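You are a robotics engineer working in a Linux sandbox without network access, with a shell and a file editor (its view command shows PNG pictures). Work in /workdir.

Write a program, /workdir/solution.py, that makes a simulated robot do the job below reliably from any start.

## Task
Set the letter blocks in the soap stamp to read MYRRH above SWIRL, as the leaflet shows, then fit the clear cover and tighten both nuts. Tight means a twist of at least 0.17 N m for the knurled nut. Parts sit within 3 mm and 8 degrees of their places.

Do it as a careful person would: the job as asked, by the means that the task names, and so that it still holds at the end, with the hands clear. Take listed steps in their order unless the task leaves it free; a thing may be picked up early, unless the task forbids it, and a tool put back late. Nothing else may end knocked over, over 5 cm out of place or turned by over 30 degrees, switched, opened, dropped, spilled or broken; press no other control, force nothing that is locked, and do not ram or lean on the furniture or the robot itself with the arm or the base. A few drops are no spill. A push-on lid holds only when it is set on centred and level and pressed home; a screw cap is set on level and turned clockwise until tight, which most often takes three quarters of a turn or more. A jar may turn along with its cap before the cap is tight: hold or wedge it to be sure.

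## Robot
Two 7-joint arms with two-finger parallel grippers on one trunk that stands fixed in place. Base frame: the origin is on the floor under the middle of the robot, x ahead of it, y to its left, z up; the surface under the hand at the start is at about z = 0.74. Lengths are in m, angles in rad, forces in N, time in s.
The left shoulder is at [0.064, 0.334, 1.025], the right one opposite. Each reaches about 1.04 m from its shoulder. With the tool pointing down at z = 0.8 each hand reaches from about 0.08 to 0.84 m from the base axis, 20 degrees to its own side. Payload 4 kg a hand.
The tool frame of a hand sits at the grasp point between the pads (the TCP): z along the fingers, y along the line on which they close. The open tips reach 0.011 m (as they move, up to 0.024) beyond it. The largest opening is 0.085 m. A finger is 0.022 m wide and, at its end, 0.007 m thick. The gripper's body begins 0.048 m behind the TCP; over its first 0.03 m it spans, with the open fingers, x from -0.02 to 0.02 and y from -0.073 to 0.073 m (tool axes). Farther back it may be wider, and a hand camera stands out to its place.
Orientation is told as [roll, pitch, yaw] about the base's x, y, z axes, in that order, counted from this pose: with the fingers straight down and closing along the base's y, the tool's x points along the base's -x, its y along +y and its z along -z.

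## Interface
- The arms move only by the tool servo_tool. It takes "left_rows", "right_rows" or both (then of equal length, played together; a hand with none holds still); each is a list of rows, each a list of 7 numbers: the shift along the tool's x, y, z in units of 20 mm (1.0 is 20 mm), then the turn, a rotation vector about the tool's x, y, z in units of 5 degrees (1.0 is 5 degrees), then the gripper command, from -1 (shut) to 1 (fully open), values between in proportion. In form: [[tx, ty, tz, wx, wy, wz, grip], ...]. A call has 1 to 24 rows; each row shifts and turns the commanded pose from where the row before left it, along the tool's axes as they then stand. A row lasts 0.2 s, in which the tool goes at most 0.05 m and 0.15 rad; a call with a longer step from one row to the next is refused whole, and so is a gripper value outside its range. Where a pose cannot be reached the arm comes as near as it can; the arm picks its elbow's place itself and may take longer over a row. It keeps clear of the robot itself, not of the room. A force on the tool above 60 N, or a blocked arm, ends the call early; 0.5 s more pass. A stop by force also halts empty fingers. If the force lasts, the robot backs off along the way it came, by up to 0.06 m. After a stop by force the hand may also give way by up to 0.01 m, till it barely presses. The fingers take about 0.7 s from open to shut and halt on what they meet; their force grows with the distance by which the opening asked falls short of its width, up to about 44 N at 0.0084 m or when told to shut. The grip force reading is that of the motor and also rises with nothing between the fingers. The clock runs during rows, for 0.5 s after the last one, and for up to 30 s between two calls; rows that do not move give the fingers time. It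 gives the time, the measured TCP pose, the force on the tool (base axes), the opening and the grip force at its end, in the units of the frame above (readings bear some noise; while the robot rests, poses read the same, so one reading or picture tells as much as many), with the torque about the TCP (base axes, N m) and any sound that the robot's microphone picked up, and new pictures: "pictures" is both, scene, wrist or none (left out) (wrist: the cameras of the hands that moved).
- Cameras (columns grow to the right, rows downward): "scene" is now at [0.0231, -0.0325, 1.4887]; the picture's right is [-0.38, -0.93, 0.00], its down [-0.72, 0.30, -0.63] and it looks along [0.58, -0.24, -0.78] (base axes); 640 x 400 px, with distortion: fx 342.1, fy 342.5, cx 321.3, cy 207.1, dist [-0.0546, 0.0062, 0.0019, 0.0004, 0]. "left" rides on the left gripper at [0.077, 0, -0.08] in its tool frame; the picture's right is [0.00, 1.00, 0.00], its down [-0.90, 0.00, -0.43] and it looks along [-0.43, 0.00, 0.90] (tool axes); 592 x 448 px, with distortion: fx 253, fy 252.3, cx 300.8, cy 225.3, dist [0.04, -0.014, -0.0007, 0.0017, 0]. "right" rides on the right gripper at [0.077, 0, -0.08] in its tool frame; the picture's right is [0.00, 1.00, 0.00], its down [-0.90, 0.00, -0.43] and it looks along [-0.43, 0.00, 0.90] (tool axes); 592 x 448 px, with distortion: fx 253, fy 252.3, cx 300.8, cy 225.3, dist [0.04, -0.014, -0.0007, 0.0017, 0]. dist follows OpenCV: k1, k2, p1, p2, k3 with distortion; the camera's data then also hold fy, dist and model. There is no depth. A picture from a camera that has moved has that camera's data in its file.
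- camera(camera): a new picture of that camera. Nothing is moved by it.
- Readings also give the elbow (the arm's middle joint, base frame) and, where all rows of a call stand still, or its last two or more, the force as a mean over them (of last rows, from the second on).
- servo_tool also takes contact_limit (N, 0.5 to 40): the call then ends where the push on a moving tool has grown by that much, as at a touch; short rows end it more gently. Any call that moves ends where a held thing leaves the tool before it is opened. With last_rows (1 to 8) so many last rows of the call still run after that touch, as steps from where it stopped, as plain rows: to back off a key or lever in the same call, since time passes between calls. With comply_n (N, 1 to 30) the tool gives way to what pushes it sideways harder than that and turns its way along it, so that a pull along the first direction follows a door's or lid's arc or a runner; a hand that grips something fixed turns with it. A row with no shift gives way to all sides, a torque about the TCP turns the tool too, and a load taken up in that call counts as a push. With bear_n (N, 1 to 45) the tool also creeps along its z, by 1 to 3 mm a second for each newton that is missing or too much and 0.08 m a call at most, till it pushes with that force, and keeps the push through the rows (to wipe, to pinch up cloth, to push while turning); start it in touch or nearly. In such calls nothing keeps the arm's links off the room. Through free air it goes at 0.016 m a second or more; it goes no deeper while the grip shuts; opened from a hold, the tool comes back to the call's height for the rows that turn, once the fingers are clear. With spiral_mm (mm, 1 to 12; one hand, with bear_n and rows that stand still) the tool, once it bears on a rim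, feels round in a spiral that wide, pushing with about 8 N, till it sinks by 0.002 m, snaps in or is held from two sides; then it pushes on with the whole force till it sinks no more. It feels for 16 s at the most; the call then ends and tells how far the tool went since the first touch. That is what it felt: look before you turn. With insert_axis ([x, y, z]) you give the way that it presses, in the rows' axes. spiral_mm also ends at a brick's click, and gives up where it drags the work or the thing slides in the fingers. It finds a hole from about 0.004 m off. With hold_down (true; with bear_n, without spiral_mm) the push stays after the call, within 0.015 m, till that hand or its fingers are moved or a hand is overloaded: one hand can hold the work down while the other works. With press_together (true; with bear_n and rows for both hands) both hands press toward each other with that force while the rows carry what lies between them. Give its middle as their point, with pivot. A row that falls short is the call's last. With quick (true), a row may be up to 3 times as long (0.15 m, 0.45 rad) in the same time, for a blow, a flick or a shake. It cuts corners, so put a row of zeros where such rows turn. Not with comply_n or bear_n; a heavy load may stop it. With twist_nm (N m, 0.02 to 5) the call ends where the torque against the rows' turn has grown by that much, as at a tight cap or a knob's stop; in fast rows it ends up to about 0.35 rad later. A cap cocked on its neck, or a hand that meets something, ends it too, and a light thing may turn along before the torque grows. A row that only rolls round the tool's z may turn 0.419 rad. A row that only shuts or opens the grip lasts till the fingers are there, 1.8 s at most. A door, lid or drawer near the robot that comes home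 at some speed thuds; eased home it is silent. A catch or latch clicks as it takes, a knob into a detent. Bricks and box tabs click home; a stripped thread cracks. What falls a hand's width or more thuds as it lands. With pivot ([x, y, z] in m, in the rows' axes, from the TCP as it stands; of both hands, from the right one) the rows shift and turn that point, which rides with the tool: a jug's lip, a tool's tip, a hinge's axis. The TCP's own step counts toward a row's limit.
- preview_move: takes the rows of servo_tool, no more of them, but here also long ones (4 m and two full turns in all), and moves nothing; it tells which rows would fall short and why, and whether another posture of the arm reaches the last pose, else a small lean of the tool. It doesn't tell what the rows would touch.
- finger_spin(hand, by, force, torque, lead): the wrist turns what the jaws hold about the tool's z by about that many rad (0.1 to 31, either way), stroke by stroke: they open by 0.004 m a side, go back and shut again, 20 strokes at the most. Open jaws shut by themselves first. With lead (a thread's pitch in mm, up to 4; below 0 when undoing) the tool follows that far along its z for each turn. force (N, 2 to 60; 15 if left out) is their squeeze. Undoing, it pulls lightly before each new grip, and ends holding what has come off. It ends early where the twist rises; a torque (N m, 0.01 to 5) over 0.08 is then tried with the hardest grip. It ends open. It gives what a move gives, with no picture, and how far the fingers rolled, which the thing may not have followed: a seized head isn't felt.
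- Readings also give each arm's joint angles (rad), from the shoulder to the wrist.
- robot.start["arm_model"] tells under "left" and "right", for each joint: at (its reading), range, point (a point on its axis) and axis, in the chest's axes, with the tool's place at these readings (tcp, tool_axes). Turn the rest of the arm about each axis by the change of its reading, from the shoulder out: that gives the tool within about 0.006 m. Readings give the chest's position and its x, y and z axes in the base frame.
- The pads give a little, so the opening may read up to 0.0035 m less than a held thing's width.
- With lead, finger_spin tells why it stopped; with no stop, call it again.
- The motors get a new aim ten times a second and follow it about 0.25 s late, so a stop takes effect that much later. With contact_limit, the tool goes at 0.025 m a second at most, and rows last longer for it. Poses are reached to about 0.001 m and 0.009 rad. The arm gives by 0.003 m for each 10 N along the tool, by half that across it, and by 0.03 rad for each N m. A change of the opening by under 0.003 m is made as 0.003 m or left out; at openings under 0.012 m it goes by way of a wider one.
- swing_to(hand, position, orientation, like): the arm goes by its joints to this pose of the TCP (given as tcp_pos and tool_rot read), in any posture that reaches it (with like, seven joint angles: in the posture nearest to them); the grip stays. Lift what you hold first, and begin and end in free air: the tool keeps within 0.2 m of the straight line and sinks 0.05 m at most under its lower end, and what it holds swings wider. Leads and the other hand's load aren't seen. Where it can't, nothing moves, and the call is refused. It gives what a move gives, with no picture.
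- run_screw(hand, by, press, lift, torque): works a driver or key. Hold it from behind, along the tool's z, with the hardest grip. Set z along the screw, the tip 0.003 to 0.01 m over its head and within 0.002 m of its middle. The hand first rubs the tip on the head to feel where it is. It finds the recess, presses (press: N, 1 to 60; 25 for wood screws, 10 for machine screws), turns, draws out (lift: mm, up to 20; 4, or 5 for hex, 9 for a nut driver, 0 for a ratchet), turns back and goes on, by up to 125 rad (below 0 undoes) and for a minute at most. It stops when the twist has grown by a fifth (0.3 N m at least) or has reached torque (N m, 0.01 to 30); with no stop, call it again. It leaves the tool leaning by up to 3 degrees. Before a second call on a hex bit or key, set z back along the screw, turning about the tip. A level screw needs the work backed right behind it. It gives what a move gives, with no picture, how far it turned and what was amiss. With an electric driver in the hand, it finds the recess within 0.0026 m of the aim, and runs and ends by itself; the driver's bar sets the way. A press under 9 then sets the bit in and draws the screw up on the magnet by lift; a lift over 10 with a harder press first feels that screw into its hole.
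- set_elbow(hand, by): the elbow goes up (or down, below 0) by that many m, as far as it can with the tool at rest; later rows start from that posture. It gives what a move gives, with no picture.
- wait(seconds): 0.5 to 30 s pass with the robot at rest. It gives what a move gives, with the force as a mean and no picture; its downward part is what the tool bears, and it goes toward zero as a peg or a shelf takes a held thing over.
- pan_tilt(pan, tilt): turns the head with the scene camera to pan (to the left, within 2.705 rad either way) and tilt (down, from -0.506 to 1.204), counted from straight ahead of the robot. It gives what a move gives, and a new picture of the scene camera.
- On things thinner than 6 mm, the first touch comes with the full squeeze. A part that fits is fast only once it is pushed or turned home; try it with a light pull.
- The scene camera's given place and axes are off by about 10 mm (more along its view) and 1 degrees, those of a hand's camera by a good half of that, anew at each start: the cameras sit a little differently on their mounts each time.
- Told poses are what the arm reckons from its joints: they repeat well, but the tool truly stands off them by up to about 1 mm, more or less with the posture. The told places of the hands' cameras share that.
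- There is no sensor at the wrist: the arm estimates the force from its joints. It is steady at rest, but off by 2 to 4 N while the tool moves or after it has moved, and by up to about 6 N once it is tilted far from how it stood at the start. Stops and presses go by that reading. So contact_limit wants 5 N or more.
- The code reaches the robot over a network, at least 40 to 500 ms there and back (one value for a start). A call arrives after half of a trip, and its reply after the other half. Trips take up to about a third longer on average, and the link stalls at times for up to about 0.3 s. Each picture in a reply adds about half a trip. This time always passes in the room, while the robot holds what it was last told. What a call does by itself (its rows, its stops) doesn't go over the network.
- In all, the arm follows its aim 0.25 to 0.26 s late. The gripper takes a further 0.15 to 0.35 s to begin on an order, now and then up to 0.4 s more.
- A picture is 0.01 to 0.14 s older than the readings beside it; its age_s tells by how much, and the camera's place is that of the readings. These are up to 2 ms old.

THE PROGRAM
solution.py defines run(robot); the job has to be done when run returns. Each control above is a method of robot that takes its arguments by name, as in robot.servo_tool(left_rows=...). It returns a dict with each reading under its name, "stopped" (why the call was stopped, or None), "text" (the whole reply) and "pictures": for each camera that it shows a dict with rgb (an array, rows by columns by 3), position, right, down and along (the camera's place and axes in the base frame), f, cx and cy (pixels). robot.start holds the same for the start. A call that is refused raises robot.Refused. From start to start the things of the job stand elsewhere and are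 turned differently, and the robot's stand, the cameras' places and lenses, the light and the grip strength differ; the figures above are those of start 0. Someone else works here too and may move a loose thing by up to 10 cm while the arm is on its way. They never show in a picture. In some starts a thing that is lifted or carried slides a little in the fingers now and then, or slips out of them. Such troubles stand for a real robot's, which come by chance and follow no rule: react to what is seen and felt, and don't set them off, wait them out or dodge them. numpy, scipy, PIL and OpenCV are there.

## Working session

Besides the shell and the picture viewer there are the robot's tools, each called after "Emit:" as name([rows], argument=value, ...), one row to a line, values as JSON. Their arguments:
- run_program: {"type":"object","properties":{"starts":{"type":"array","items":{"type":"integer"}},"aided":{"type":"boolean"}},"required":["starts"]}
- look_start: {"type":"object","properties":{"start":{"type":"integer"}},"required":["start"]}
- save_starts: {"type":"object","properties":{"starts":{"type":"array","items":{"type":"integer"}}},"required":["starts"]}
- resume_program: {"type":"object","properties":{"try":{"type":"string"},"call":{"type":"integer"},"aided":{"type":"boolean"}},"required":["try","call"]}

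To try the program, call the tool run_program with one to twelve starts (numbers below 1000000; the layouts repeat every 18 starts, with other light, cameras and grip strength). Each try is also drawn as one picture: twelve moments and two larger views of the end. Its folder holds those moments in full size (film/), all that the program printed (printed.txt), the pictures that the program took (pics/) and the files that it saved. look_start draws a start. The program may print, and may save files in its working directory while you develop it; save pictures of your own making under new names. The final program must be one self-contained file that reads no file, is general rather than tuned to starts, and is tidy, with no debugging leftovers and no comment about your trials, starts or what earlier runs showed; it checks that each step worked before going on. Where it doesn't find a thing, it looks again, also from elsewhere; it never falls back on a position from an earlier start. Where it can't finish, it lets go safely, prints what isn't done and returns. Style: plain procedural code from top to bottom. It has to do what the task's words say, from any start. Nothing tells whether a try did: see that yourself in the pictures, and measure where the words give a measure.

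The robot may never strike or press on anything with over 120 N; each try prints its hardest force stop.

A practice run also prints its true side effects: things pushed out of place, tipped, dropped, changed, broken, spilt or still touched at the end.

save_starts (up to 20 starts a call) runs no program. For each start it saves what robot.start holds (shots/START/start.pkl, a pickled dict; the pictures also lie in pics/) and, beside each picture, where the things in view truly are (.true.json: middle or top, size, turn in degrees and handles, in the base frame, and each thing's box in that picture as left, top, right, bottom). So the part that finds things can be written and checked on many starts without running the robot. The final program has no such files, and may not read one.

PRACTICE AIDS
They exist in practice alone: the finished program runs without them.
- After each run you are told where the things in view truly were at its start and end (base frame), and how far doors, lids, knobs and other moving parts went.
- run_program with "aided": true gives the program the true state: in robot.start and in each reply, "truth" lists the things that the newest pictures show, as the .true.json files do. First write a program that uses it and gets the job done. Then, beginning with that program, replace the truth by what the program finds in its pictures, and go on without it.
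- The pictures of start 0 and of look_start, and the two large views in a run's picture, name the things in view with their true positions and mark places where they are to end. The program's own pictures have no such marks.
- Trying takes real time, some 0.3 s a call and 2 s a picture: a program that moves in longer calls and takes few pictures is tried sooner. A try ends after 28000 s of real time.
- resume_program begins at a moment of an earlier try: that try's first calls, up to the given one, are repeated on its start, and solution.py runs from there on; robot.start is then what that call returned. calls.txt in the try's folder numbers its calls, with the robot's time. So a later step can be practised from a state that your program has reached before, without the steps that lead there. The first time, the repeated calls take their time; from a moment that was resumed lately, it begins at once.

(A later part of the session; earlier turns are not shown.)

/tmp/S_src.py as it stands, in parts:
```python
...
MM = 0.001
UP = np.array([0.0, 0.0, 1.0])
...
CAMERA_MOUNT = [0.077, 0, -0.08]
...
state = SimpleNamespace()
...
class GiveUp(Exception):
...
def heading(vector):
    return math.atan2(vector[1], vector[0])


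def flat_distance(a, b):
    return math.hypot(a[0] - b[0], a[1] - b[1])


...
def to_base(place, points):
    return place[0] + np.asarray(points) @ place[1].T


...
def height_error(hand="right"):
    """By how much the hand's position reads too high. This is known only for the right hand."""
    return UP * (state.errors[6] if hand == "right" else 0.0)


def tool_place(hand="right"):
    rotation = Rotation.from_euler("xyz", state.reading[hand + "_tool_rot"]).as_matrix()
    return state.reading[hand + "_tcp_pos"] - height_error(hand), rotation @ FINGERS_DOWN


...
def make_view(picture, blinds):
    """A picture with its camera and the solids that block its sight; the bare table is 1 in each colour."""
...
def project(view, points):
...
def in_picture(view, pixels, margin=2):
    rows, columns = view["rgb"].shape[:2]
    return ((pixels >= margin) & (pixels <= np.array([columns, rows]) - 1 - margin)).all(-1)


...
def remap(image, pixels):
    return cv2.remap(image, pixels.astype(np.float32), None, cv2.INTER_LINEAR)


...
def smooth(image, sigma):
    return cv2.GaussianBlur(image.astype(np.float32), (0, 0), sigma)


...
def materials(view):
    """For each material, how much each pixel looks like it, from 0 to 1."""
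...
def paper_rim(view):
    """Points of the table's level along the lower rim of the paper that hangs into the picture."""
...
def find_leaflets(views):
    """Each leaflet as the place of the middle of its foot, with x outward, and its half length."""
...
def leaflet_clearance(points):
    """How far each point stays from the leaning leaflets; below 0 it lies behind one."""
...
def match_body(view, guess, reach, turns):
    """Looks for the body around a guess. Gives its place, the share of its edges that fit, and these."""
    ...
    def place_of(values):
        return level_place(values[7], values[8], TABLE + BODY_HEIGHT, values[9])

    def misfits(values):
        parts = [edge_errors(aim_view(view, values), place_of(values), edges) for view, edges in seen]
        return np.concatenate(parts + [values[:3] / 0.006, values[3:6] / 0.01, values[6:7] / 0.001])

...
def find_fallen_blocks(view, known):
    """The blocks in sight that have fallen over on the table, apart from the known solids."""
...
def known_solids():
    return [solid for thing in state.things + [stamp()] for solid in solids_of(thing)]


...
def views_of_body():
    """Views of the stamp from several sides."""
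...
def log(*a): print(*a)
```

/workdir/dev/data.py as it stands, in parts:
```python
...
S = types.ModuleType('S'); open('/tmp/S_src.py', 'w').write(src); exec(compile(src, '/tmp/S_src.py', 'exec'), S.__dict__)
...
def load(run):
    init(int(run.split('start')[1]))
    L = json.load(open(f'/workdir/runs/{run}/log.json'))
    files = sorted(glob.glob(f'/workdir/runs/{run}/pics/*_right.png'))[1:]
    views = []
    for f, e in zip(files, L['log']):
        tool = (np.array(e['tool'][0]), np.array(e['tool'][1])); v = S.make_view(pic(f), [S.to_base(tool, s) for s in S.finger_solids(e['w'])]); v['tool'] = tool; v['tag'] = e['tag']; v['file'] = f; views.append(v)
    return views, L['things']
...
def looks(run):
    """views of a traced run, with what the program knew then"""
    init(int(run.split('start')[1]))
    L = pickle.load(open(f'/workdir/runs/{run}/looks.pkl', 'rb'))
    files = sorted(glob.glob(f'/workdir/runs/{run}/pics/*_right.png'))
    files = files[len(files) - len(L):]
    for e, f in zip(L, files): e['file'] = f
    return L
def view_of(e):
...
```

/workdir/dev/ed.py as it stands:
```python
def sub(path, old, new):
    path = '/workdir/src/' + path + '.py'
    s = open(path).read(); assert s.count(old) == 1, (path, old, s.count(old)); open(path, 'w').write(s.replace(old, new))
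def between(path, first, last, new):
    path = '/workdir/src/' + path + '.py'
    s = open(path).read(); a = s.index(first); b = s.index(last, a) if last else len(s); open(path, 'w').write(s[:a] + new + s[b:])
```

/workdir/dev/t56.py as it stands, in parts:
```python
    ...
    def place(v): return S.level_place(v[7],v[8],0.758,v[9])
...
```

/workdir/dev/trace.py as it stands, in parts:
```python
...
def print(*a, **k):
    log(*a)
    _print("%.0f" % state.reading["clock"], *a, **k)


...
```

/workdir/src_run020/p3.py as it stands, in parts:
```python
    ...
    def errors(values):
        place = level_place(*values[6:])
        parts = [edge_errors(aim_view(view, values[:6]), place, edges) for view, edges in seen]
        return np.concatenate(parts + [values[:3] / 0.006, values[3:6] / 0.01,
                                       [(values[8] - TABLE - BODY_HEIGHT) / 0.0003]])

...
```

Emit:
save_starts(starts=[2040,2041,2042,2043,2044,2045,2046,2047,2048,2049,2050,2051,2052,2053,2054,2055,2056,2057,2058,32])

```text
shots/2040: start.pkl, pics/000_scene.true.json, pics/000_right.true.json, pics/000_left.true.json
shots/2041: start.pkl, pics/000_scene.true.json, pics/000_right.true.json, pics/000_left.true.json
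shots/2042: start.pkl, pics/000_scene.true.json, pics/000_right.true.json, pics/000_left.true.json
shots/2043: start.pkl, pics/000_scene.true.json, pics/000_right.true.json, pics/000_left.true.json
shots/2044: start.pkl, pics/000_scene.true.json, pics/000_right.true.json, pics/000_left.true.json
shots/2045: start.pkl, pics/000_scene.true.json, pics/000_right.true.json, pics/000_left.true.json
shots/2046: start.pkl, pics/000_scene.true.json, pics/000_right.true.json, pics/000_left.true.json
shots/2047: start.pkl, pics/000_scene.true.json, pics/000_right.true.json, pics/000_left.true.json
shots/2048: start.pkl, pics/000_scene.true.json, pics/000_right.true.json, pics/000_left.true.json
shots/2049: start.pkl, pics/000_scene.true.json, pics/000_right.true.json, pics/000_left.true.json
shots/2050: start.pkl, pics/000_scene.true.json, pics/000_right.true.json, pics/000_left.true.json
shots/2051: start.pkl, pics/000_scene.true.json, pics/000_right.true.json, pics/000_left.true.json
shots/2052: start.pkl, pics/000_scene.true.json, pics/000_right.true.json, pics/000_left.true.json
shots/2053: start.pkl, pics/000_scene.true.json, pics/000_right.true.json, pics/000_left.true.json
shots/2054: start.pkl, pics/000_scene.true.json, pics/000_right.true.json, pics/000_left.true.json
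shots/2055: start.pkl, pics/000_scene.true.json, pics/000_right.true.json, pics/000_left.true.json
shots/2056: start.pkl, pics/000_scene.true.json, pics/000_right.true.json, pics/000_left.true.json
shots/2057: start.pkl, pics/000_scene.true.json, pics/000_right.true.json, pics/000_left.true.json
shots/2058: start.pkl, pics/000_scene.true.json, pics/000_right.true.json, pics/000_left.true.json
shots/32: start.pkl, pics/000_scene.true.json, pics/000_right.true.json, pics/000_left.true.json
```

```bash
cd /workdir/dev; cat > t59.py <<'E'
from data import *
from scipy.spatial.transform import Rotation
N=0
for d in sorted(glob.glob('/workdir/shots/*'),key=lambda d:int(d.split('/')[-1])):
    s=pickle.load(open(d+'/start.pkl','rb'))
    for h in ('left','right'):
        p=s['pictures'][h]; R=Rotation.from_euler('xyz',s[h+'_tool_rot']).as_matrix()@S.FINGERS_DOWN
        gap=(np.array(s[h+'_tcp_pos'])+R@S.CAMERA_MOUNT-p['position'])*1e3-[0,0,1.45]
        A=np.stack([p['right'],p['down'],p['along']],1); rot=Rotation.from_matrix(R.T@A).as_rotvec()-[-0.349,-0.349,1.543]; N+=1
        if abs(gap[2])>0.7 or np.hypot(*gap[:2])>2.1 or np.abs(rot).max()>0.005 or p['f']!=253 or p['rgb'].shape!=(448,592,3): print(d[-5:],h,gap.round(1),(gap@A).round(1),rot.round(3),p['f'],p['rgb'].shape)
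print(N)
E
python3 t59.py
```

```text
ots/0 left [-0.1  0.1 -1.2] [ 0.1 -0.6  1. ] [ 0.001  0.    -0.002] 253.0 (448, 592, 3)
ots/1 left [-0.4  0.1 -1.4] [ 0.1 -0.9  1.1] [ 0.004 -0.001  0.001] 253.0 (448, 592, 3)
ots/1 right [0.2 0.5 2.5] [ 0.5  1.2 -2.1] [ 0.001 -0.001 -0.   ] 253.0 (448, 592, 3)
ots/2 left [-0.3  0.3 -1.4] [ 0.3 -0.9  1.1] [ 0.001 -0.001 -0.   ] 253.0 (448, 592, 3)
ots/3 left [ 0.6 -0.3 -1.1] [-0.3  0.1  1.2] [ 0.     0.001 -0.001] 253.0 (448, 592, 3)
ots/4 left [-0.1 -0.1 -1.3] [-0.1 -0.6  1.1] [-0.    -0.001 -0.001] 253.0 (448, 592, 3)
ots/5 left [-0.4 -0.1 -1.1] [-0.1 -0.8  0.8] [ 0.002  0.    -0.001] 253.0 (448, 592, 3)
ots/6 left [ 0.   0.  -1.3] [-0.  -0.6  1.2] [0.    0.002 0.001] 253.0 (448, 592, 3)
ots/7 left [-0.3 -0.1 -1.3] [-0.1 -0.8  1. ] [0.001 0.001 0.   ] 253.0 (448, 592, 3)
ots/8 left [-0.2 -0.  -1.1] [-0.  -0.6  0.9] [ 0.001  0.001 -0.002] 253.0 (448, 592, 3)
ots/9 left [-0.5  0.1 -1.2] [ 0.1 -0.9  0.8] [-0.001  0.001 -0.   ] 253.0 (448, 592, 3)
ts/10 left [ 0.2  0.2 -1.4] [ 0.2 -0.4  1.4] [ 0.001 -0.001 -0.   ] 253.0 (448, 592, 3)
ts/11 left [-0.   0.4 -1.2] [ 0.4 -0.5  1.1] [-0.001  0.    -0.001] 253.0 (448, 592, 3)
ts/12 left [ 0.5  0.  -1.1] [ 0.  -0.1  1.2] [-0.    -0.     0.001] 253.0 (448, 592, 3)
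ts/13 left [ 0.3  0.  -1.2] [ 0.  -0.2  1.2] [ 0.    -0.001 -0.   ] 253.0 (448, 592, 3)
ts/14 left [ 0.2 -0.1 -1.1] [-0.1 -0.3  1.1] [-0.001  0.001  0.001] 253.0 (448, 592, 3)
ts/15 left [ 0.2  0.  -1.4] [ 0.  -0.4  1.3] [ 0.001 -0.001 -0.   ] 253.0 (448, 592, 3)
ts/16 left [-0.  -0.3 -1.5] [-0.3 -0.7  1.4] [ 0.     0.001 -0.002] 253.0 (448, 592, 3)
ts/17 left [-0.3 -0.3 -1.4] [-0.3 -0.9  1.1] [-0.003 -0.     0.001] 253.0 (448, 592, 3)
ts/32 left [ 0.1  0.4 -1.2] [ 0.4 -0.4  1.1] [ 0.    -0.002  0.001] 253.0 (448, 592, 3)
ts/32 right [-1.8 -1.4  4.3] [-1.4  0.2 -4.7] [ 0.    -0.001  0.   ] 253.0 (448, 592, 3)
s/100 left [-0.2 -0.5 -1.4] [-0.5 -0.8  1.1] [ 0.001 -0.001  0.   ] 253.0 (448, 592, 3)
/1001 left [ 0.3  0.  -1.3] [-0.  -0.3  1.3] [-0.002  0.001 -0.001] 253.0 (448, 592, 3)
/2000 left [-0.4 -0.3 -1.2] [-0.3 -0.8  0.9] [ 0.002  0.    -0.   ] 253.0 (448, 592, 3)
/2001 left [ 0.5 -0.1 -1.2] [-0.1 -0.1  1.3] [-0.001  0.001 -0.001] 253.0 (448, 592, 3)
/2002 left [ 0.3  0.2 -1.1] [ 0.2 -0.2  1.2] [0.002 0.001 0.001] 253.0 (448, 592, 3)
/2003 left [-0.2  0.3 -1.5] [ 0.3 -0.8  1.3] [ 0.    -0.     0.001] 253.0 (448, 592, 3)
/2004 left [ 0.1  0.2 -1.3] [ 0.2 -0.4  1.2] [-0.     0.    -0.001] 253.0 (448, 592, 3)
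/2005 left [ 0.1  0.1 -1.2] [ 0.1 -0.4  1.2] [ 0.    -0.002 -0.002] 253.0 (448, 592, 3)
/2006 left [-0.4  0.  -1.1] [ 0.  -0.9  0.8] [-0.    -0.    -0.001] 253.0 (448, 592, 3)
/2007 left [-0.1 -0.2 -1.3] [-0.2 -0.7  1.2] [-0.     0.001  0.001] 253.0 (448, 592, 3)
/2008 left [ 0.1  0.1 -1.3] [ 0.1 -0.5  1.3] [ 0.001 -0.003 -0.001] 253.0 (448, 592, 3)
/2009 left [-0.2  0.4 -1.2] [ 0.4 -0.7  1. ] [ 0.001 -0.001  0.   ] 253.0 (448, 592, 3)
/2010 left [-0.2 -0.1 -1.1] [-0.1 -0.6  0.9] [ 0.     0.001 -0.001] 253.0 (448, 592, 3)
/2011 left [-0.1  0.3 -1. ] [ 0.3 -0.5  0.9] [ 0.001  0.001 -0.004] 253.0 (448, 592, 3)
/2012 left [-0.5 -0.6 -1. ] [-0.6 -0.9  0.7] [-0.001  0.002 -0.001] 253.0 (448, 592, 3)
/2013 left [ 0.3 -0.1 -1. ] [-0.1 -0.1  1.1] [0.    0.001 0.002] 253.0 (448, 592, 3)
/2014 left [-0.2  0.  -1.5] [-0.  -0.8  1.3] [-0.     0.001 -0.   ] 253.0 (448, 592, 3)
/2015 left [ 0.3  0.2 -1. ] [ 0.2 -0.1  1. ] [-0.002 -0.    -0.001] 253.0 (448, 592, 3)
/2016 left [ 0.2  0.3 -1.7] [ 0.3 -0.5  1.6] [-0.001  0.002 -0.   ] 253.0 (448, 592, 3)
/2017 left [ 0.1 -0.2 -1.2] [-0.2 -0.4  1.1] [ 0.001 -0.001 -0.001] 253.0 (448, 592, 3)
/2018 left [-0.5  0.3 -1.2] [ 0.3 -0.9  0.8] [ 0.    -0.     0.001] 253.0 (448, 592, 3)
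/2019 left [ 0.1  0.5 -1.4] [ 0.5 -0.5  1.3] [-0.001  0.001 -0.001] 253.0 (448, 592, 3)
/2020 left [ 0.1 -0.3 -1.2] [-0.3 -0.4  1.1] [ 0.001 -0.001  0.   ] 253.0 (448, 592, 3)
/2021 left [ 0.  -0.1 -1.4] [-0.1 -0.6  1.2] [-0. -0.  0.] 253.0 (448, 592, 3)
/2022 left [-0.1  0.2 -1.4] [ 0.2 -0.7  1.2] [0.001 0.    0.001] 253.0 (448, 592, 3)
/2023 left [ 0.5  0.1 -1.1] [ 0.1 -0.   1.2] [-0.002  0.002 -0.001] 253.0 (448, 592, 3)
/2024 left [ 0.2 -0.3 -1.2] [-0.3 -0.4  1.1] [ 0.001 -0.002 -0.001] 253.0 (448, 592, 3)
/2025 left [ 0.1  0.3 -1.4] [ 0.3 -0.5  1.4] [-0.001  0.002 -0.002] 253.0 (448, 592, 3)
/2026 left [ 0.2  0.2 -1.3] [ 0.2 -0.4  1.2] [0.001 0.003 0.001] 253.0 (448, 592, 3)
/2027 left [-0.2 -0.1 -1.1] [-0.1 -0.7  1. ] [0. 0. 0.] 253.0 (448, 592, 3)
/2028 left [ 0.2 -0.2 -1.3] [-0.2 -0.4  1.3] [-0.    -0.    -0.001] 253.0 (448, 592, 3)
/2029 left [ 0.5 -0.1 -1.1] [-0.1 -0.   1.2] [ 0.002 -0.002 -0.001] 253.0 (448, 592, 3)
/2030 left [-0.4  0.2 -1.3] [ 0.2 -0.9  1. ] [-0.001  0.002  0.   ] 253.0 (448, 592, 3)
/2031 left [ 0.2 -0.1 -1.4] [-0.1 -0.4  1.4] [-0.002 -0.001 -0.002] 253.0 (448, 592, 3)
/2031 right [-3.1 -0.2  4.1] [-0.2 -1.  -5. ] [-0.002 -0.001 -0.002] 253.0 (448, 592, 3)
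/2032 left [-0.   0.5 -1.2] [ 0.5 -0.5  1. ] [-0.001  0.001 -0.001] 253.0 (448, 592, 3)
/2033 left [ 0.4  0.4 -1.4] [ 0.4 -0.3  1.5] [-0.003  0.    -0.001] 253.0 (448, 592, 3)
/2034 left [ 0.2  0.3 -1.2] [ 0.3 -0.3  1.1] [-0.001  0.002 -0.002] 253.0 (448, 592, 3)
/2035 left [-0.5  0.  -1.4] [-0. -1.  1.] [-0.001  0.001  0.001] 253.0 (448, 592, 3)
/2036 left [ 0.2  0.1 -1. ] [ 0.1 -0.2  0.9] [ 0.001 -0.001  0.   ] 253.0 (448, 592, 3)
/2037 left [ 0.1 -0.3 -1.1] [-0.3 -0.4  1. ] [ 0.001 -0.001 -0.001] 253.0 (448, 592, 3)
/2038 left [ 0.8 -0.2 -0.9] [-0.2  0.3  1.2] [0.    0.002 0.   ] 253.0 (448, 592, 3)
/2039 left [-0.2 -0.2 -1.2] [-0.2 -0.7  1. ] [ 0.001 -0.    -0.   ] 253.0 (448, 592, 3)
/2040 left [ 0.1  0.  -1. ] [-0.  -0.3  0.9] [-0.001 -0.     0.002] 253.0 (448, 592, 3)
/2041 left [ 0.4  0.  -1.2] [-0.  -0.2  1.2] [-0.001  0.001  0.002] 253.0 (448, 592, 3)
/2042 left [-0.1  0.2 -1.2] [ 0.2 -0.6  1. ] [ 0.002 -0.002 -0.   ] 253.0 (448, 592, 3)
/2043 left [-0.4 -0.1 -1.1] [-0.1 -0.8  0.8] [-0.001  0.001  0.001] 253.0 (448, 592, 3)
/2044 left [-0.2 -0.1 -1.2] [-0.1 -0.7  1. ] [ 0.    -0.001 -0.001] 253.0 (448, 592, 3)
/2045 left [ 0.2  0.6 -1.4] [ 0.6 -0.4  1.4] [0.001 0.001 0.002] 253.0 (448, 592, 3)
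/2046 left [-0.2 -0.3 -1.1] [-0.3 -0.7  0.9] [ 0.002 -0.001 -0.001] 253.0 (448, 592, 3)
/2047 left [-0.2  0.5 -1.3] [ 0.5 -0.8  1.1] [0. 0. 0.] 253.0 (448, 592, 3)
/2048 left [-0.5 -0.2 -1.1] [-0.2 -0.9  0.7] [ 0.001  0.002 -0.001] 253.0 (448, 592, 3)
/2049 left [ 0.2  0.3 -1.3] [ 0.3 -0.3  1.3] [ 0.     0.002 -0.001] 253.0 (448, 592, 3)
/2050 left [-0.  -0.2 -1.5] [-0.2 -0.7  1.4] [-0.001  0.003  0.001] 253.0 (448, 592, 3)
/2051 left [ 0.3 -0.1 -1.3] [-0.1 -0.3  1.3] [-0. -0. -0.] 253.0 (448, 592, 3)
/2052 left [-0.1  0.3 -1. ] [ 0.3 -0.5  0.9] [ 0. -0.  0.] 253.0 (448, 592, 3)
/2053 left [ 0.2  0.1 -1.2] [ 0.1 -0.3  1.1] [ 0.001 -0.001 -0.001] 253.0 (448, 592, 3)
/2054 left [-0.5 -0.2 -1.3] [-0.2 -1.   1. ] [-0.     0.001  0.001] 253.0 (448, 592, 3)
/2055 left [ 0.  -0.1 -1.4] [-0.1 -0.6  1.2] [ 0.001  0.001 -0.001] 253.0 (448, 592, 3)
/2056 left [ 0.2 -0.2 -1. ] [-0.2 -0.3  1. ] [ 0.001 -0.001 -0.   ] 253.0 (448, 592, 3)
/2057 left [-0.1 -0.3 -1.2] [-0.3 -0.6  1. ] [ 0.001 -0.001 -0.001] 253.0 (448, 592, 3)
/2058 left [-0.1  0.5 -1.4] [ 0.5 -0.7  1.3] [-0.001  0.001 -0.002] 253.0 (448, 592, 3)
55555 left [-0.3 -0.2 -0.9] [-0.2 -0.7  0.7] [ 0.001  0.002 -0.   ] 253.0 (448, 592, 3)
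99999 left [ 0.3 -0.2 -1.3] [-0.2 -0.3  1.3] [0.    0.001 0.   ] 253.0 (448, 592, 3)
164
```

```bash
cd /workdir/dev; cat > /tmp/e.py <<'E'
from ed import sub, between
sub('p1', '''    state.errors, state.calibrated, state.camera_offsets = np.zeros(7), False, []''', '''    state.errors, state.camera_offset, state.calibrated = np.zeros(7), np.zeros(3), False''')
sub('p2', '''    return {**view, "position": position + axes @ errors[:3] - errors[6] * UP, "axes": axes @ turn}''',
 '''    return {**view, "position": position + state.camera_offset + axes @ errors[:3] - errors[6] * UP,
            "axes": axes @ turn}''')
sub('p2', '''    """A view from the right hand, with the camera's told position brought in line with that of the tool."""
    picture = state.robot.camera(camera="right")["pictures"]["right"]
    state.camera_offsets.append(picture["position"] - to_base(tool_place(), CAMERA_MOUNT) - height_error())
''', '''    """A view from the right hand, along with where the tool's reading puts the camera's mount."""
    picture = state.robot.camera(camera="right")["pictures"]["right"]
''')
sub('p2', '''    return make_view({**picture, "position": picture["position"] - np.median(state.camera_offsets, axis=0)}, blinds)''',
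 '''    return {**make_view(picture, blinds), "mount": to_base(tool_place(), CAMERA_MOUNT) + height_error()}''')
between('p3', 'def calibrate(', '    def place_of(', '''def camera_offset(views):
    """The shift that brings the camera's told positions in line with the tool's; it may also sit off along its view."""
    shifts = np.vstack([np.c_[np.eye(3), view["told"][1][:, 2]] for view in views])
    gaps = np.concatenate([view["mount"] - view["told"][0] for view in views])
    return np.linalg.lstsq(shifts, gaps, rcond=None)[0][:3]


def calibrate(views, body):
    """Finds the errors and the body's place that best explain the near views of it. True if they do it well."""
    state.camera_offset = camera_offset(views)
    views = [view for view in views if flat_distance(view["position"], body[0]) < 0.22]
    fits = [match_body(view, body, 0.03, range(-9, 10, 3)) for view in views]
    seen = [(view, edges) for view, (_, share, edges) in zip(views, fits) if share > 0.6]
    if len(seen) < 5:
        return False

''')
sub('p3', '''    log("calibrate", len(seen), np.median(np.abs(misfits(values))).round(2))
    if np.median(np.abs(misfits(values))) < 0.5:''', '''    log("calibrate", len(seen), np.percentile(np.abs(misfits(values)), 85).round(2), (state.camera_offset / MM).round(1))
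    if np.percentile(np.abs(misfits(values)), 85) < 1.2:''')
sub('p5', 'calibrate(views_of_body(), state.body)', 'calibrate(views + views_of_body(), state.body)')
E
PYTHONPATH=. python3 /tmp/e.py; cat > t60.py <<'E'
from data import *
for run in sorted(glob.glob('/workdir/runs/041_*')+glob.glob('/workdir/runs/039_*')):
    run=os.path.basename(run); L=looks(run)
    n=max(i for i,e in enumerate(L) if 'views_of_body' in e['who'])+1
    raw=lambda x:{**view_of(dict(x,told=(np.array(json.load(open(x['file'][:-4]+'.json'))['position']),None))),'mount':S.to_base(x['tool'],S.CAMERA_MOUNT)}
    V=[raw(x) for x in L[:n]]; S.state.calibrated=False; body=L[n-1]['body']
    S.log=lambda *a:print(run[9:],*a,end=' ')
    ok=S.calibrate(V,body); bd=S.state.body
    T=[t for t in json.load(open(f'/workdir/shots/{int(run.split("start")[1])%18}/pics/000_scene.true.json'))['things'] if t['name']=='stamp body'][0]
    print(ok,(S.state.errors*1e3).round(1),'dyaw %.1f'%((np.degrees(S.heading(bd[1][:,0]))-T['yaw']+90)%180-90),((bd[0][:2]-T['centre'][:2])*1e3).round(1))
E
python3 t60.py
```

```text
18 calibrate 8 0.29 [ 1.2 -0.3  1.3] True [  1.7  -1.1   6.4 -10.  -11.    8.4   1.8] dyaw 0.1 [-0.6 -0.6]
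19 calibrate 8 0.29 [0.8 0.9 1.1] True [-2.6 -4.1 -9.9 -0.4 -6.1  9.   2. ] dyaw 0.0 [0.2 1. ]
20 calibrate 7 0.28 [0.1 1.1 0.7] True [  1.9  -2.1   8.8 -11.6  13.9   4.7   1.2] dyaw -0.3 [-0.  -0.2]
21 calibrate 7 0.43 [-1.   1.   1.6] True [ 1.9  0.8 -6.3 -4.2  2.8  1.4  1.2] dyaw 0.5 [-0.1  0.7]
22 calibrate 8 0.34 [0.  1.4 1.4] True [ 1.8 -2.5 -7.7 -1.8 -1.9 -4.1  1.3] dyaw -0.2 [ 0.4 -0.7]
23 calibrate 9 0.41 [-1.1 -0.2  0.9] True [ 8.5 -0.1 -7.2  2.9  8.  -0.6  1. ] dyaw 0.1 [-0.   0.6]
24 calibrate 8 0.32 [-1.2 -0.6  1. ] True [ 1.8  0.4  0.7  4.   9.3 -6.4  1.7] dyaw -0.1 [ 0.6 -0.8]
25 calibrate 9 0.54 [-1.2  0.2  1.1] True [-1.2  1.4  2.9 -1.8 -0.5 -0.2  0.3] dyaw 0.3 [0.6 0.5]
26 calibrate 8 0.46 [-1.4 -0.2  1.3] True [-3.1  0.6 -4.   2.2 14.3  4.8  1.1] dyaw -0.2 [-0.5  0.2]
27 calibrate 6 0.25 [1.3 0.2 1.1] True [-2.3 -4.4 -5.3 -5.9  6.4  4.8  1.5] dyaw -0.5 [-0.4 -0.7]
28 calibrate 9 0.35 [-0.  1.  1.] True [  9.5  -1.1  17.  -20.9  -4.4  -3.6   1.5] dyaw -0.3 [ 0.3 -1. ]
29 calibrate 8 0.3 [-1.6  0.1  1.1] True [-0.6 -3.2 -1.8 -0.1  5.  -2.1  0.2] dyaw 0.1 [0.1 0.7]
30 calibrate 7 0.34 [0.4 0.8 1.1] True [ -0.2   0.4   7.4 -11.7  -1.2  -1.3   0.3] dyaw -0.3 [ 1.1 -0. ]
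31 calibrate 7 0.31 [-0.5 -1.3  1.8] True [ 0.2 -2.9 -7.8 -6.2 -0.5  0.3  2.6] dyaw 0.4 [-0.4  0.5]
32 calibrate 8 0.57 [ 0.3 -1.5  1.3] True [ -0.7  -2.8 -18.4  -7.7 -11.9  11.    0.8] dyaw -0.3 [-0.5 -0.8]
33 calibrate 8 0.41 [-0.5 -0.8  0.8] True [ -1.5   2.6  -3.   -7.7 -14.2   0.3   1. ] dyaw -0.1 [-0.4  0.2]
34 calibrate 9 0.53 [1.4 0.4 1.4] True [  1.5   5.7   8.9 -12.2  -0.2  -1.2   1.5] dyaw -0.0 [-0.  -0.8]
35 calibrate 7 0.42 [0.7 0.5 1. ] True [ 1.1 -4.4 11.8  0.6 -4.8 12.6  0.9] dyaw -0.2 [0.4 0.3]
36 calibrate 8 0.32 [ 0.8 -0.9  1. ] True [ -3.6   4.2  -4.4 -12.8  -2.3  -3.9   1.7] dyaw 0.1 [-0.7  0.2]
37 calibrate 8 0.28 [ 0.7 -1.4  1.8] True [ 3.7 -0.8  9.1 -6.5 11.2  3.9  1.8] dyaw 0.0 [0.5 0.7]
38 calibrate 7 0.3 [-1.1 -0.4  1. ] True [ -0.7   1.9  -0.5 -12.1   7.1 -10.3   1.3] dyaw -0.2 [-0.3 -0.4]
39 calibrate 7 0.3 [-1.   0.5  1.6] True [ 4.3 -0.8 -0.8 -5.2 -8.6 -4.1  1.5] dyaw 0.5 [0.1 0.2]
40 calibrate 8 0.43 [-0.2  1.   1.1] True [ 3.2  1.4  1.8 -1.2 -1.  12.6  1.9] dyaw -0.1 [-0.3  1. ]
41 calibrate 10 0.38 [1.6 0.2 2.2] True [-0.4  1.3 -3.3  1.2  0.8 -2.9  1.6] dyaw 0.0 [ 0.  -0.9]
```

```bash
cd /workdir; for k in 36 38 39 40; do echo == $k; grep -B3 "high carry" runs/041_start$k/trace.txt | grep -v "[0-9] nut \[" | cut -c1-140; done; cd dev; python3 - <<'E'
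from data import *
import zlib
for run in ('041_start38',):
    L=looks(run)
    for e in L:
        f=[t for t in e['things'] if t.rest!='upright']
        if f: print(e['clock'],[(t.rest,t.place[0].round(3),round(t.score,2)) for t in f]); break
    print([e['clock'] for e in L if any(t.rest!='upright' for t in e['things'])])
E
```

```text
== 36
  349.5 >set_block R
  349.5 >take block R upright [ 0.7007 -0.648   0.7685] 121 s0.95 turn 3.14 lean 0.00 room 0.069
  366.4 carried 11 47 [ 0.5 -0.1 -0.5] 0.004 [-0.4  0.9  0.2  1.3 -0.2  1.   2.9]
  366.4 high carry
== 38
  331.9 >set_block I
  331.9 >take block I upright [ 0.72   -0.4171  0.7685] -19 s0.92 turn 0.00 lean 0.00 room 0.009
  346.0 carried 12 26 [-0.3  0.2 -0.4] 0.003 [-0.4  0.8 -0.3  1.4  0.3  0.9  2.7]
  346.0 high carry
== 39
  779.6 >put_down nut
  779.6 high carry
--
  804.6 >put_down nut
  804.6 high carry
== 40
  120.1 >take block  face [ 0.3857 -0.5599  0.749 ] 89 s0.98 turn 0.00 lean 0.87 room 0.015
  136.4 >put_down block
  137.8 carried 1 14 [-0.6  0.  -0.4] 0.002 [ 0.7  1.1  1.   2.3 -0.   0.2 -1.7]
  137.8 high carry
--
  373.7 >set_block W
  373.7 >take block W upright [ 0.67   -0.6369  0.7685] -42 s0.86 turn 0.00 lean 0.00 room 0.030
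  386.7 carried 2 40 [ 0.1 -0.2  0. ] 0.001 [-0.5  1.1 -0.   0.7  0.   1.3  2.9]
  386.7 high carry
--
  549.1 pinched [ 0.6057 -0.4062  0.7913] 0.0147
  551.4 >put_down cover
  557.5 carried 22 0 [0.6 1.  3.1] 0.011 [-0.   0.6  0.2  2.1 -0.3  0.5 -1.1]
  557.5 high carry
88.3 [('face', array([0.785, 0.02 , 0.749]), 0.82)]
[88.3, 106.7, 115.4, 131.1, 141.8, 150.3, 155.8, 177.9, 186.4, 190.5, 201.9, 210.3, 216.5, 229.2, 237.7, 240.6, 259.1, 266.8, 275.2, 301.5, 305.8, 323.6, 331.9, 337.8, 351.7, 361.4, 378.4, 399.3, 407.6, 424.4, 451.2, 460.3, 467.3, 474.5, 483.8, 492.6, 495.8, 518.0, 523.7, 535.4, 545.6, 778.9, 800.4, 810.3, 824.1, 834.6]
```

```bash
cd /workdir/dev; cat > t61.py <<'E'
from data import *
import zlib
S.log=lambda *a:None
for run in sorted(glob.glob('/workdir/runs/041_*')+glob.glob('/workdir/runs/039_*'))[int(sys.argv[1])::2]:
    d=pickle.loads(zlib.decompress(open(sorted(glob.glob(run+'/state_*.pkl'))[0],'rb').read()))
    run=os.path.basename(run); L=looks(run)
    n=min(i for i,e in enumerate(L) if 'views_of_body' in e['who'])
    out=[]
    for x in L[:n]:
        v=view_of(dict(x,errors=d['errors']))
        for k in ('things','body','leaflets','racks','wood'): setattr(S.state,k,d[k])
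        S.state.things=[t for t in d['things'] if t.rest=='upright']
        for b in filter(S.on_table,S.find_fallen_blocks(v,S.known_solids())):
            out.append((b.rest,b.place[0].round(3).tolist(),round(b.score,2),round(float(S.leaflet_clearance(b.place[0][None])[0]),3)))
    if out: print(run,out,flush=True)
E
(python3 t61.py 0 & python3 t61.py 1; wait)
```

```text
039_start22 [('face', [0.528, -0.723, 0.749], 0.96, 0.213), ('face', [0.527, -0.724, 0.749], 0.96, 0.213)]
039_start25 [('side', [0.786, 0.023, 0.747], 0.84, 0.022)]
041_start32 [('top', [0.54, -0.458, 0.748], 0.94, 0.249)]
041_start38 [('face', [0.785, 0.02, 0.749], 0.82, 0.159)]
041_start40 [('face', [0.529, -0.722, 0.749], 0.97, 0.214), ('face', [0.529, -0.724, 0.749], 0.96, 0.215)]
```

```bash
cd /workdir/dev; grep -h " errors " ../runs/041_start38/trace.txt ../runs/039_start25/trace.txt | cut -c100-260; cat > t62.py <<'E'
from data import *
rows=[]
for run,p in (('041_start38',[0.785,0.02,0.749]),('039_start25',[0.786,0.023,0.747])):
    L=looks(run); err=[e for e in L if e['things']][0]['errors']
    x=[e for e in L if 'get_to_know' in e['who'] and 'views_of' not in e['who']][-3]
    v=view_of(dict(x,errors=err)); im=pic(x['file'])['rgb'].copy()
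    m=S.materials(v)['paper']>0.5; im2=im.copy(); im2[m]=im2[m]*[1,0.75,1]
    for q in S.paper_rim(v): cv2.circle(im2,tuple(S.project(v,q).astype(int)),1,(255,0,0),-1)
    cv2.circle(im,tuple(S.project(v,np.array(p)).astype(int)),14,(0,0,255),1)
    rows.append(np.hstack([im[:280],im2[:280]]))
Image.fromarray(np.vstack(rows)).save('/tmp/v.png')
E
python3 t62.py
```

```text
00 [(array([ 0.769, -0.357,  0.74 ]), np.float64(0.22))]
00 [(array([ 0.79 , -0.447,  0.74 ]), np.float64(0.21)), (array([0.812, 0.053, 0.74 ]), np.float64(0.03))]
```

View /tmp/v.png

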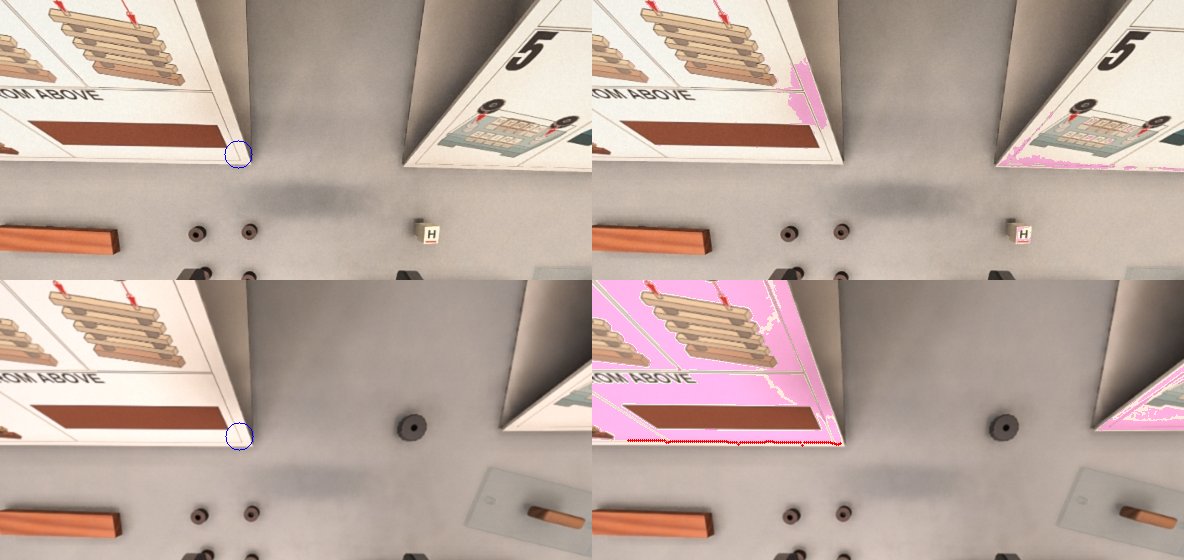

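```bash
cd /workdir/dev; cat > t63.py <<'E'
from data import *
runs=[os.path.basename(p) for p in sorted(glob.glob('/workdir/runs/03[689]*')+glob.glob('/workdir/runs/041*'),key=lambda p:int(p.split('start')[1])%18)]
out={}; seen=set()
for run in runs:
    k=int(run.split('start')[1])
    if k in seen: continue
    seen.add(k)
    L=looks(run); err=[e for e in L if e['things']][0]['errors']
    X=[e for e in L if 'get_to_know' in e['who'] and 'views_of' not in e['who']][-3:]
    V=[view_of(dict(x,errors=err)) for x in X]
    out[run]=[{**v,'rgb':v['rgb'].astype(np.float16)} for v in V]
    F=S.find_leaflets(V); foot,half=max(F,key=lambda f:f[1])
    ys=np.linspace(-half+0.01,half-0.01,60); P=[];T=[]
    for v in V:
        rgb=S.smooth(v['rgb'],0.8)
        for store,x in ((P,0.006),(T,-0.012)):
            pts=S.to_base(foot,np.c_[0*ys+x,ys,0*ys]); px=S.project(v,pts); ok=S.in_picture(v,px)&(abs(pts[:,1]-v['position'][1])<0.27)
            store+=list(S.remap(rgb,px[None])[0][ok])
    f=lambda A:(np.percentile(np.array(A).mean(1),[5,50,95]).round(2),np.percentile((np.array(A)[:,0]-np.array(A)[:,2])/(np.array(A).mean(1)+0.1),[5,50,95]).round(2))
    r=np.array(P).mean(1)/np.array(T).mean(1) if len(P)==len(T) else [0]
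    print(run[1:].ljust(10),'paper',*f(P),'table',*f(T),'ratio',np.percentile(r,[5,50]).round(2))
pickle.dump(out,open('/tmp/leaf.pkl','wb'))
E
python3 t63.py
```

```text
39_start18 paper [1.07 1.22 1.62] [0.03 0.06 0.07] table [0.82 0.96 1.17] [-0.    0.01  0.03] ratio [1.23 1.35]
36_start0  paper [1.15 1.23 1.54] [0.06 0.07 0.08] table [0.86 0.96 1.13] [-0.01  0.    0.01] ratio [1.24 1.32]
41_start36 paper [1.2  1.29 1.53] [0.04 0.05 0.07] table [0.84 0.94 1.13] [-0.    0.01  0.03] ratio [1.31 1.38]
39_start19 paper [1.06 1.23 1.51] [0.04 0.06 0.08] table [0.87 0.97 1.12] [-0.01  0.01  0.04] ratio [1.16 1.3 ]
36_start1  paper [1.09 1.27 1.5 ] [-0.02  0.04  0.08] table [0.91 0.98 1.15] [0.   0.01 0.02] ratio [1.15 1.29]
41_start37 paper [1.07 1.25 1.49] [-0.02  0.04  0.08] table [0.91 1.04 1.15] [-0.    0.    0.01] ratio [1.15 1.25]
39_start20 paper [1.13 1.24 1.56] [0.03 0.05 0.06] table [0.84 0.96 1.14] [-0.    0.01  0.02] ratio [1.21 1.37]
36_start2  paper [1.13 1.27 1.49] [0.05 0.06 0.07] table [0.84 0.97 1.07] [-0.    0.01  0.02] ratio [1.21 1.38]
41_start38 paper [1.16 1.23 1.42] [-0.02  0.02  0.05] table [0.82 0.91 1.12] [0.   0.01 0.03] ratio [1.25 1.33]
36_start3  paper [1.18 1.25 1.55] [0.05 0.06 0.07] table [0.74 0.91 1.14] [-0.01  0.    0.02] ratio [1.28 1.36]
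39_start21 paper [1.14 1.2  1.46] [-0.03  0.05  0.06] table [0.74 0.89 1.11] [-0.    0.01  0.02] ratio [1.28 1.34]
41_start39 paper [1.15 1.25 1.54] [0.05 0.06 0.07] table [0.77 0.92 1.13] [-0.    0.    0.02] ratio [1.3  1.36]
38_start4  paper [1.09 1.25 1.47] [0.04 0.06 0.07] table [0.67 0.89 1.12] [-0.02 -0.01  0.01] ratio [0. 0.]
39_start22 paper [1.1  1.23 1.49] [0.03 0.04 0.06] table [0.66 0.86 1.12] [-0.01  0.01  0.03] ratio [0. 0.]
41_start40 paper [1.08 1.25 1.52] [0.04 0.06 0.07] table [0.66 0.88 1.14] [-0.01  0.01  0.02] ratio [1.28 1.4 ]
39_start23 paper [1.13 1.23 1.52] [0.05 0.06 0.07] table [0.88 0.96 1.1 ] [-0.    0.01  0.02] ratio [1.23 1.32]
36_start5  paper [1.12 1.29 1.42] [0.04 0.05 0.07] table [0.86 0.95 1.14] [-0.    0.01  0.04] ratio [1.15 1.31]
41_start41 paper [1.11 1.25 1.42] [0.03 0.05 0.08] table [0.88 0.95 1.09] [0.   0.01 0.02] ratio [1.22 1.3 ]
36_start6  paper [1.28 1.37 1.59] [0.04 0.05 0.07] table [0.87 1.   1.2 ] [-0.01 -0.    0.02] ratio [1.12 1.36]
39_start24 paper [1.25 1.29 1.54] [0.05 0.06 0.07] table [0.9  0.95 1.21] [-0.01  0.01  0.01] ratio [1.21 1.33]
36_start7  paper [1.03 1.16 1.5 ] [0.03 0.05 0.06] table [0.82 0.94 1.15] [-0.01  0.01  0.02] ratio [1.06 1.3 ]
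39_start25 paper [1.01 1.24 1.37] [0.02 0.04 0.06] table [0.83 0.9  1.06] [-0.    0.01  0.02] ratio [1.11 1.34]
36_start8  paper [1.07 1.19 1.54] [-0.01  0.06  0.08] table [0.81 0.9  1.17] [-0.    0.01  0.02] ratio [1.22 1.31]
39_start26 paper [1.09 1.19 1.49] [0.04 0.05 0.07] table [0.82 0.89 1.1 ] [-0.02 -0.    0.01] ratio [0. 0.]
39_start27 paper [1.08 1.23 1.5 ] [-0.    0.03  0.06] table [0.67 0.94 1.2 ] [-0.03  0.    0.04] ratio [0. 0.]
36_start9  paper [1.06 1.21 1.43] [-0.07  0.01  0.05] table [0.69 0.91 1.17] [-0.02  0.01  0.02] ratio [0. 0.]
39_start28 paper [1.06 1.18 1.4 ] [0.05 0.07 0.1 ] table [0.86 0.98 1.08] [0.01 0.03 0.06] ratio [0. 0.]
38_start11 paper [1.09 1.27 1.48] [0.05 0.06 0.07] table [0.84 0.91 1.12] [-0.01  0.    0.01] ratio [1.17 1.32]
39_start29 paper [1.08 1.27 1.6 ] [0.02 0.06 0.07] table [0.83 0.93 1.2 ] [0.   0.02 0.03] ratio [1.16 1.33]
38_start12 paper [1.09 1.27 1.49] [-0.03  0.04  0.06] table [0.86 0.96 1.16] [-0.    0.01  0.02] ratio [1.1  1.33]
41_start30 paper [1.18 1.29 1.46] [0.01 0.04 0.07] table [0.84 0.92 1.09] [-0.    0.01  0.03] ratio [1.27 1.37]
38_start13 paper [1.15 1.27 1.61] [0.03 0.05 0.07] table [0.83 0.93 1.18] [-0.01  0.01  0.02] ratio [1.25 1.37]
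41_start31 paper [1.15 1.22 1.43] [-0.08 -0.01  0.05] table [0.8  0.91 1.16] [-0.01  0.01  0.02] ratio [1.2  1.31]
38_start14 paper [1.05 1.24 1.42] [0.05 0.06 0.07] table [0.87 0.97 1.1 ] [-0.01  0.    0.02] ratio [1.13 1.27]
41_start32 paper [0.96 1.22 1.45] [-0.05  0.02  0.07] table [0.92 1.09 1.22] [-0.    0.01  0.04] ratio [0.85 1.23]
38_start15 paper [1.19 1.3  1.69] [0.04 0.05 0.06] table [0.77 0.89 1.18] [-0.    0.01  0.02] ratio [1.37 1.44]
41_start33 paper [1.16 1.24 1.5 ] [-0.05  0.05  0.06] table [0.76 0.91 1.15] [-0.    0.01  0.03] ratio [1.29 1.36]
38_start16 paper [1.   1.19 1.52] [0.01 0.05 0.07] table [0.83 0.91 1.12] [-0.    0.01  0.02] ratio [1.11 1.33]
41_start34 paper [1.09 1.25 1.73] [-0.02  0.06  0.07] table [0.83 0.9  1.13] [-0.    0.01  0.02] ratio [1.27 1.43]
38_start17 paper [1.2  1.35 1.53] [0.05 0.06 0.07] table [0.83 0.97 1.17] [-0.01  0.01  0.02] ratio [1.24 1.35]
41_start35 paper [1.22 1.33 1.58] [0.03 0.05 0.07] table [0.93 1.03 1.21] [0.   0.01 0.02] ratio [0. 0.]
```

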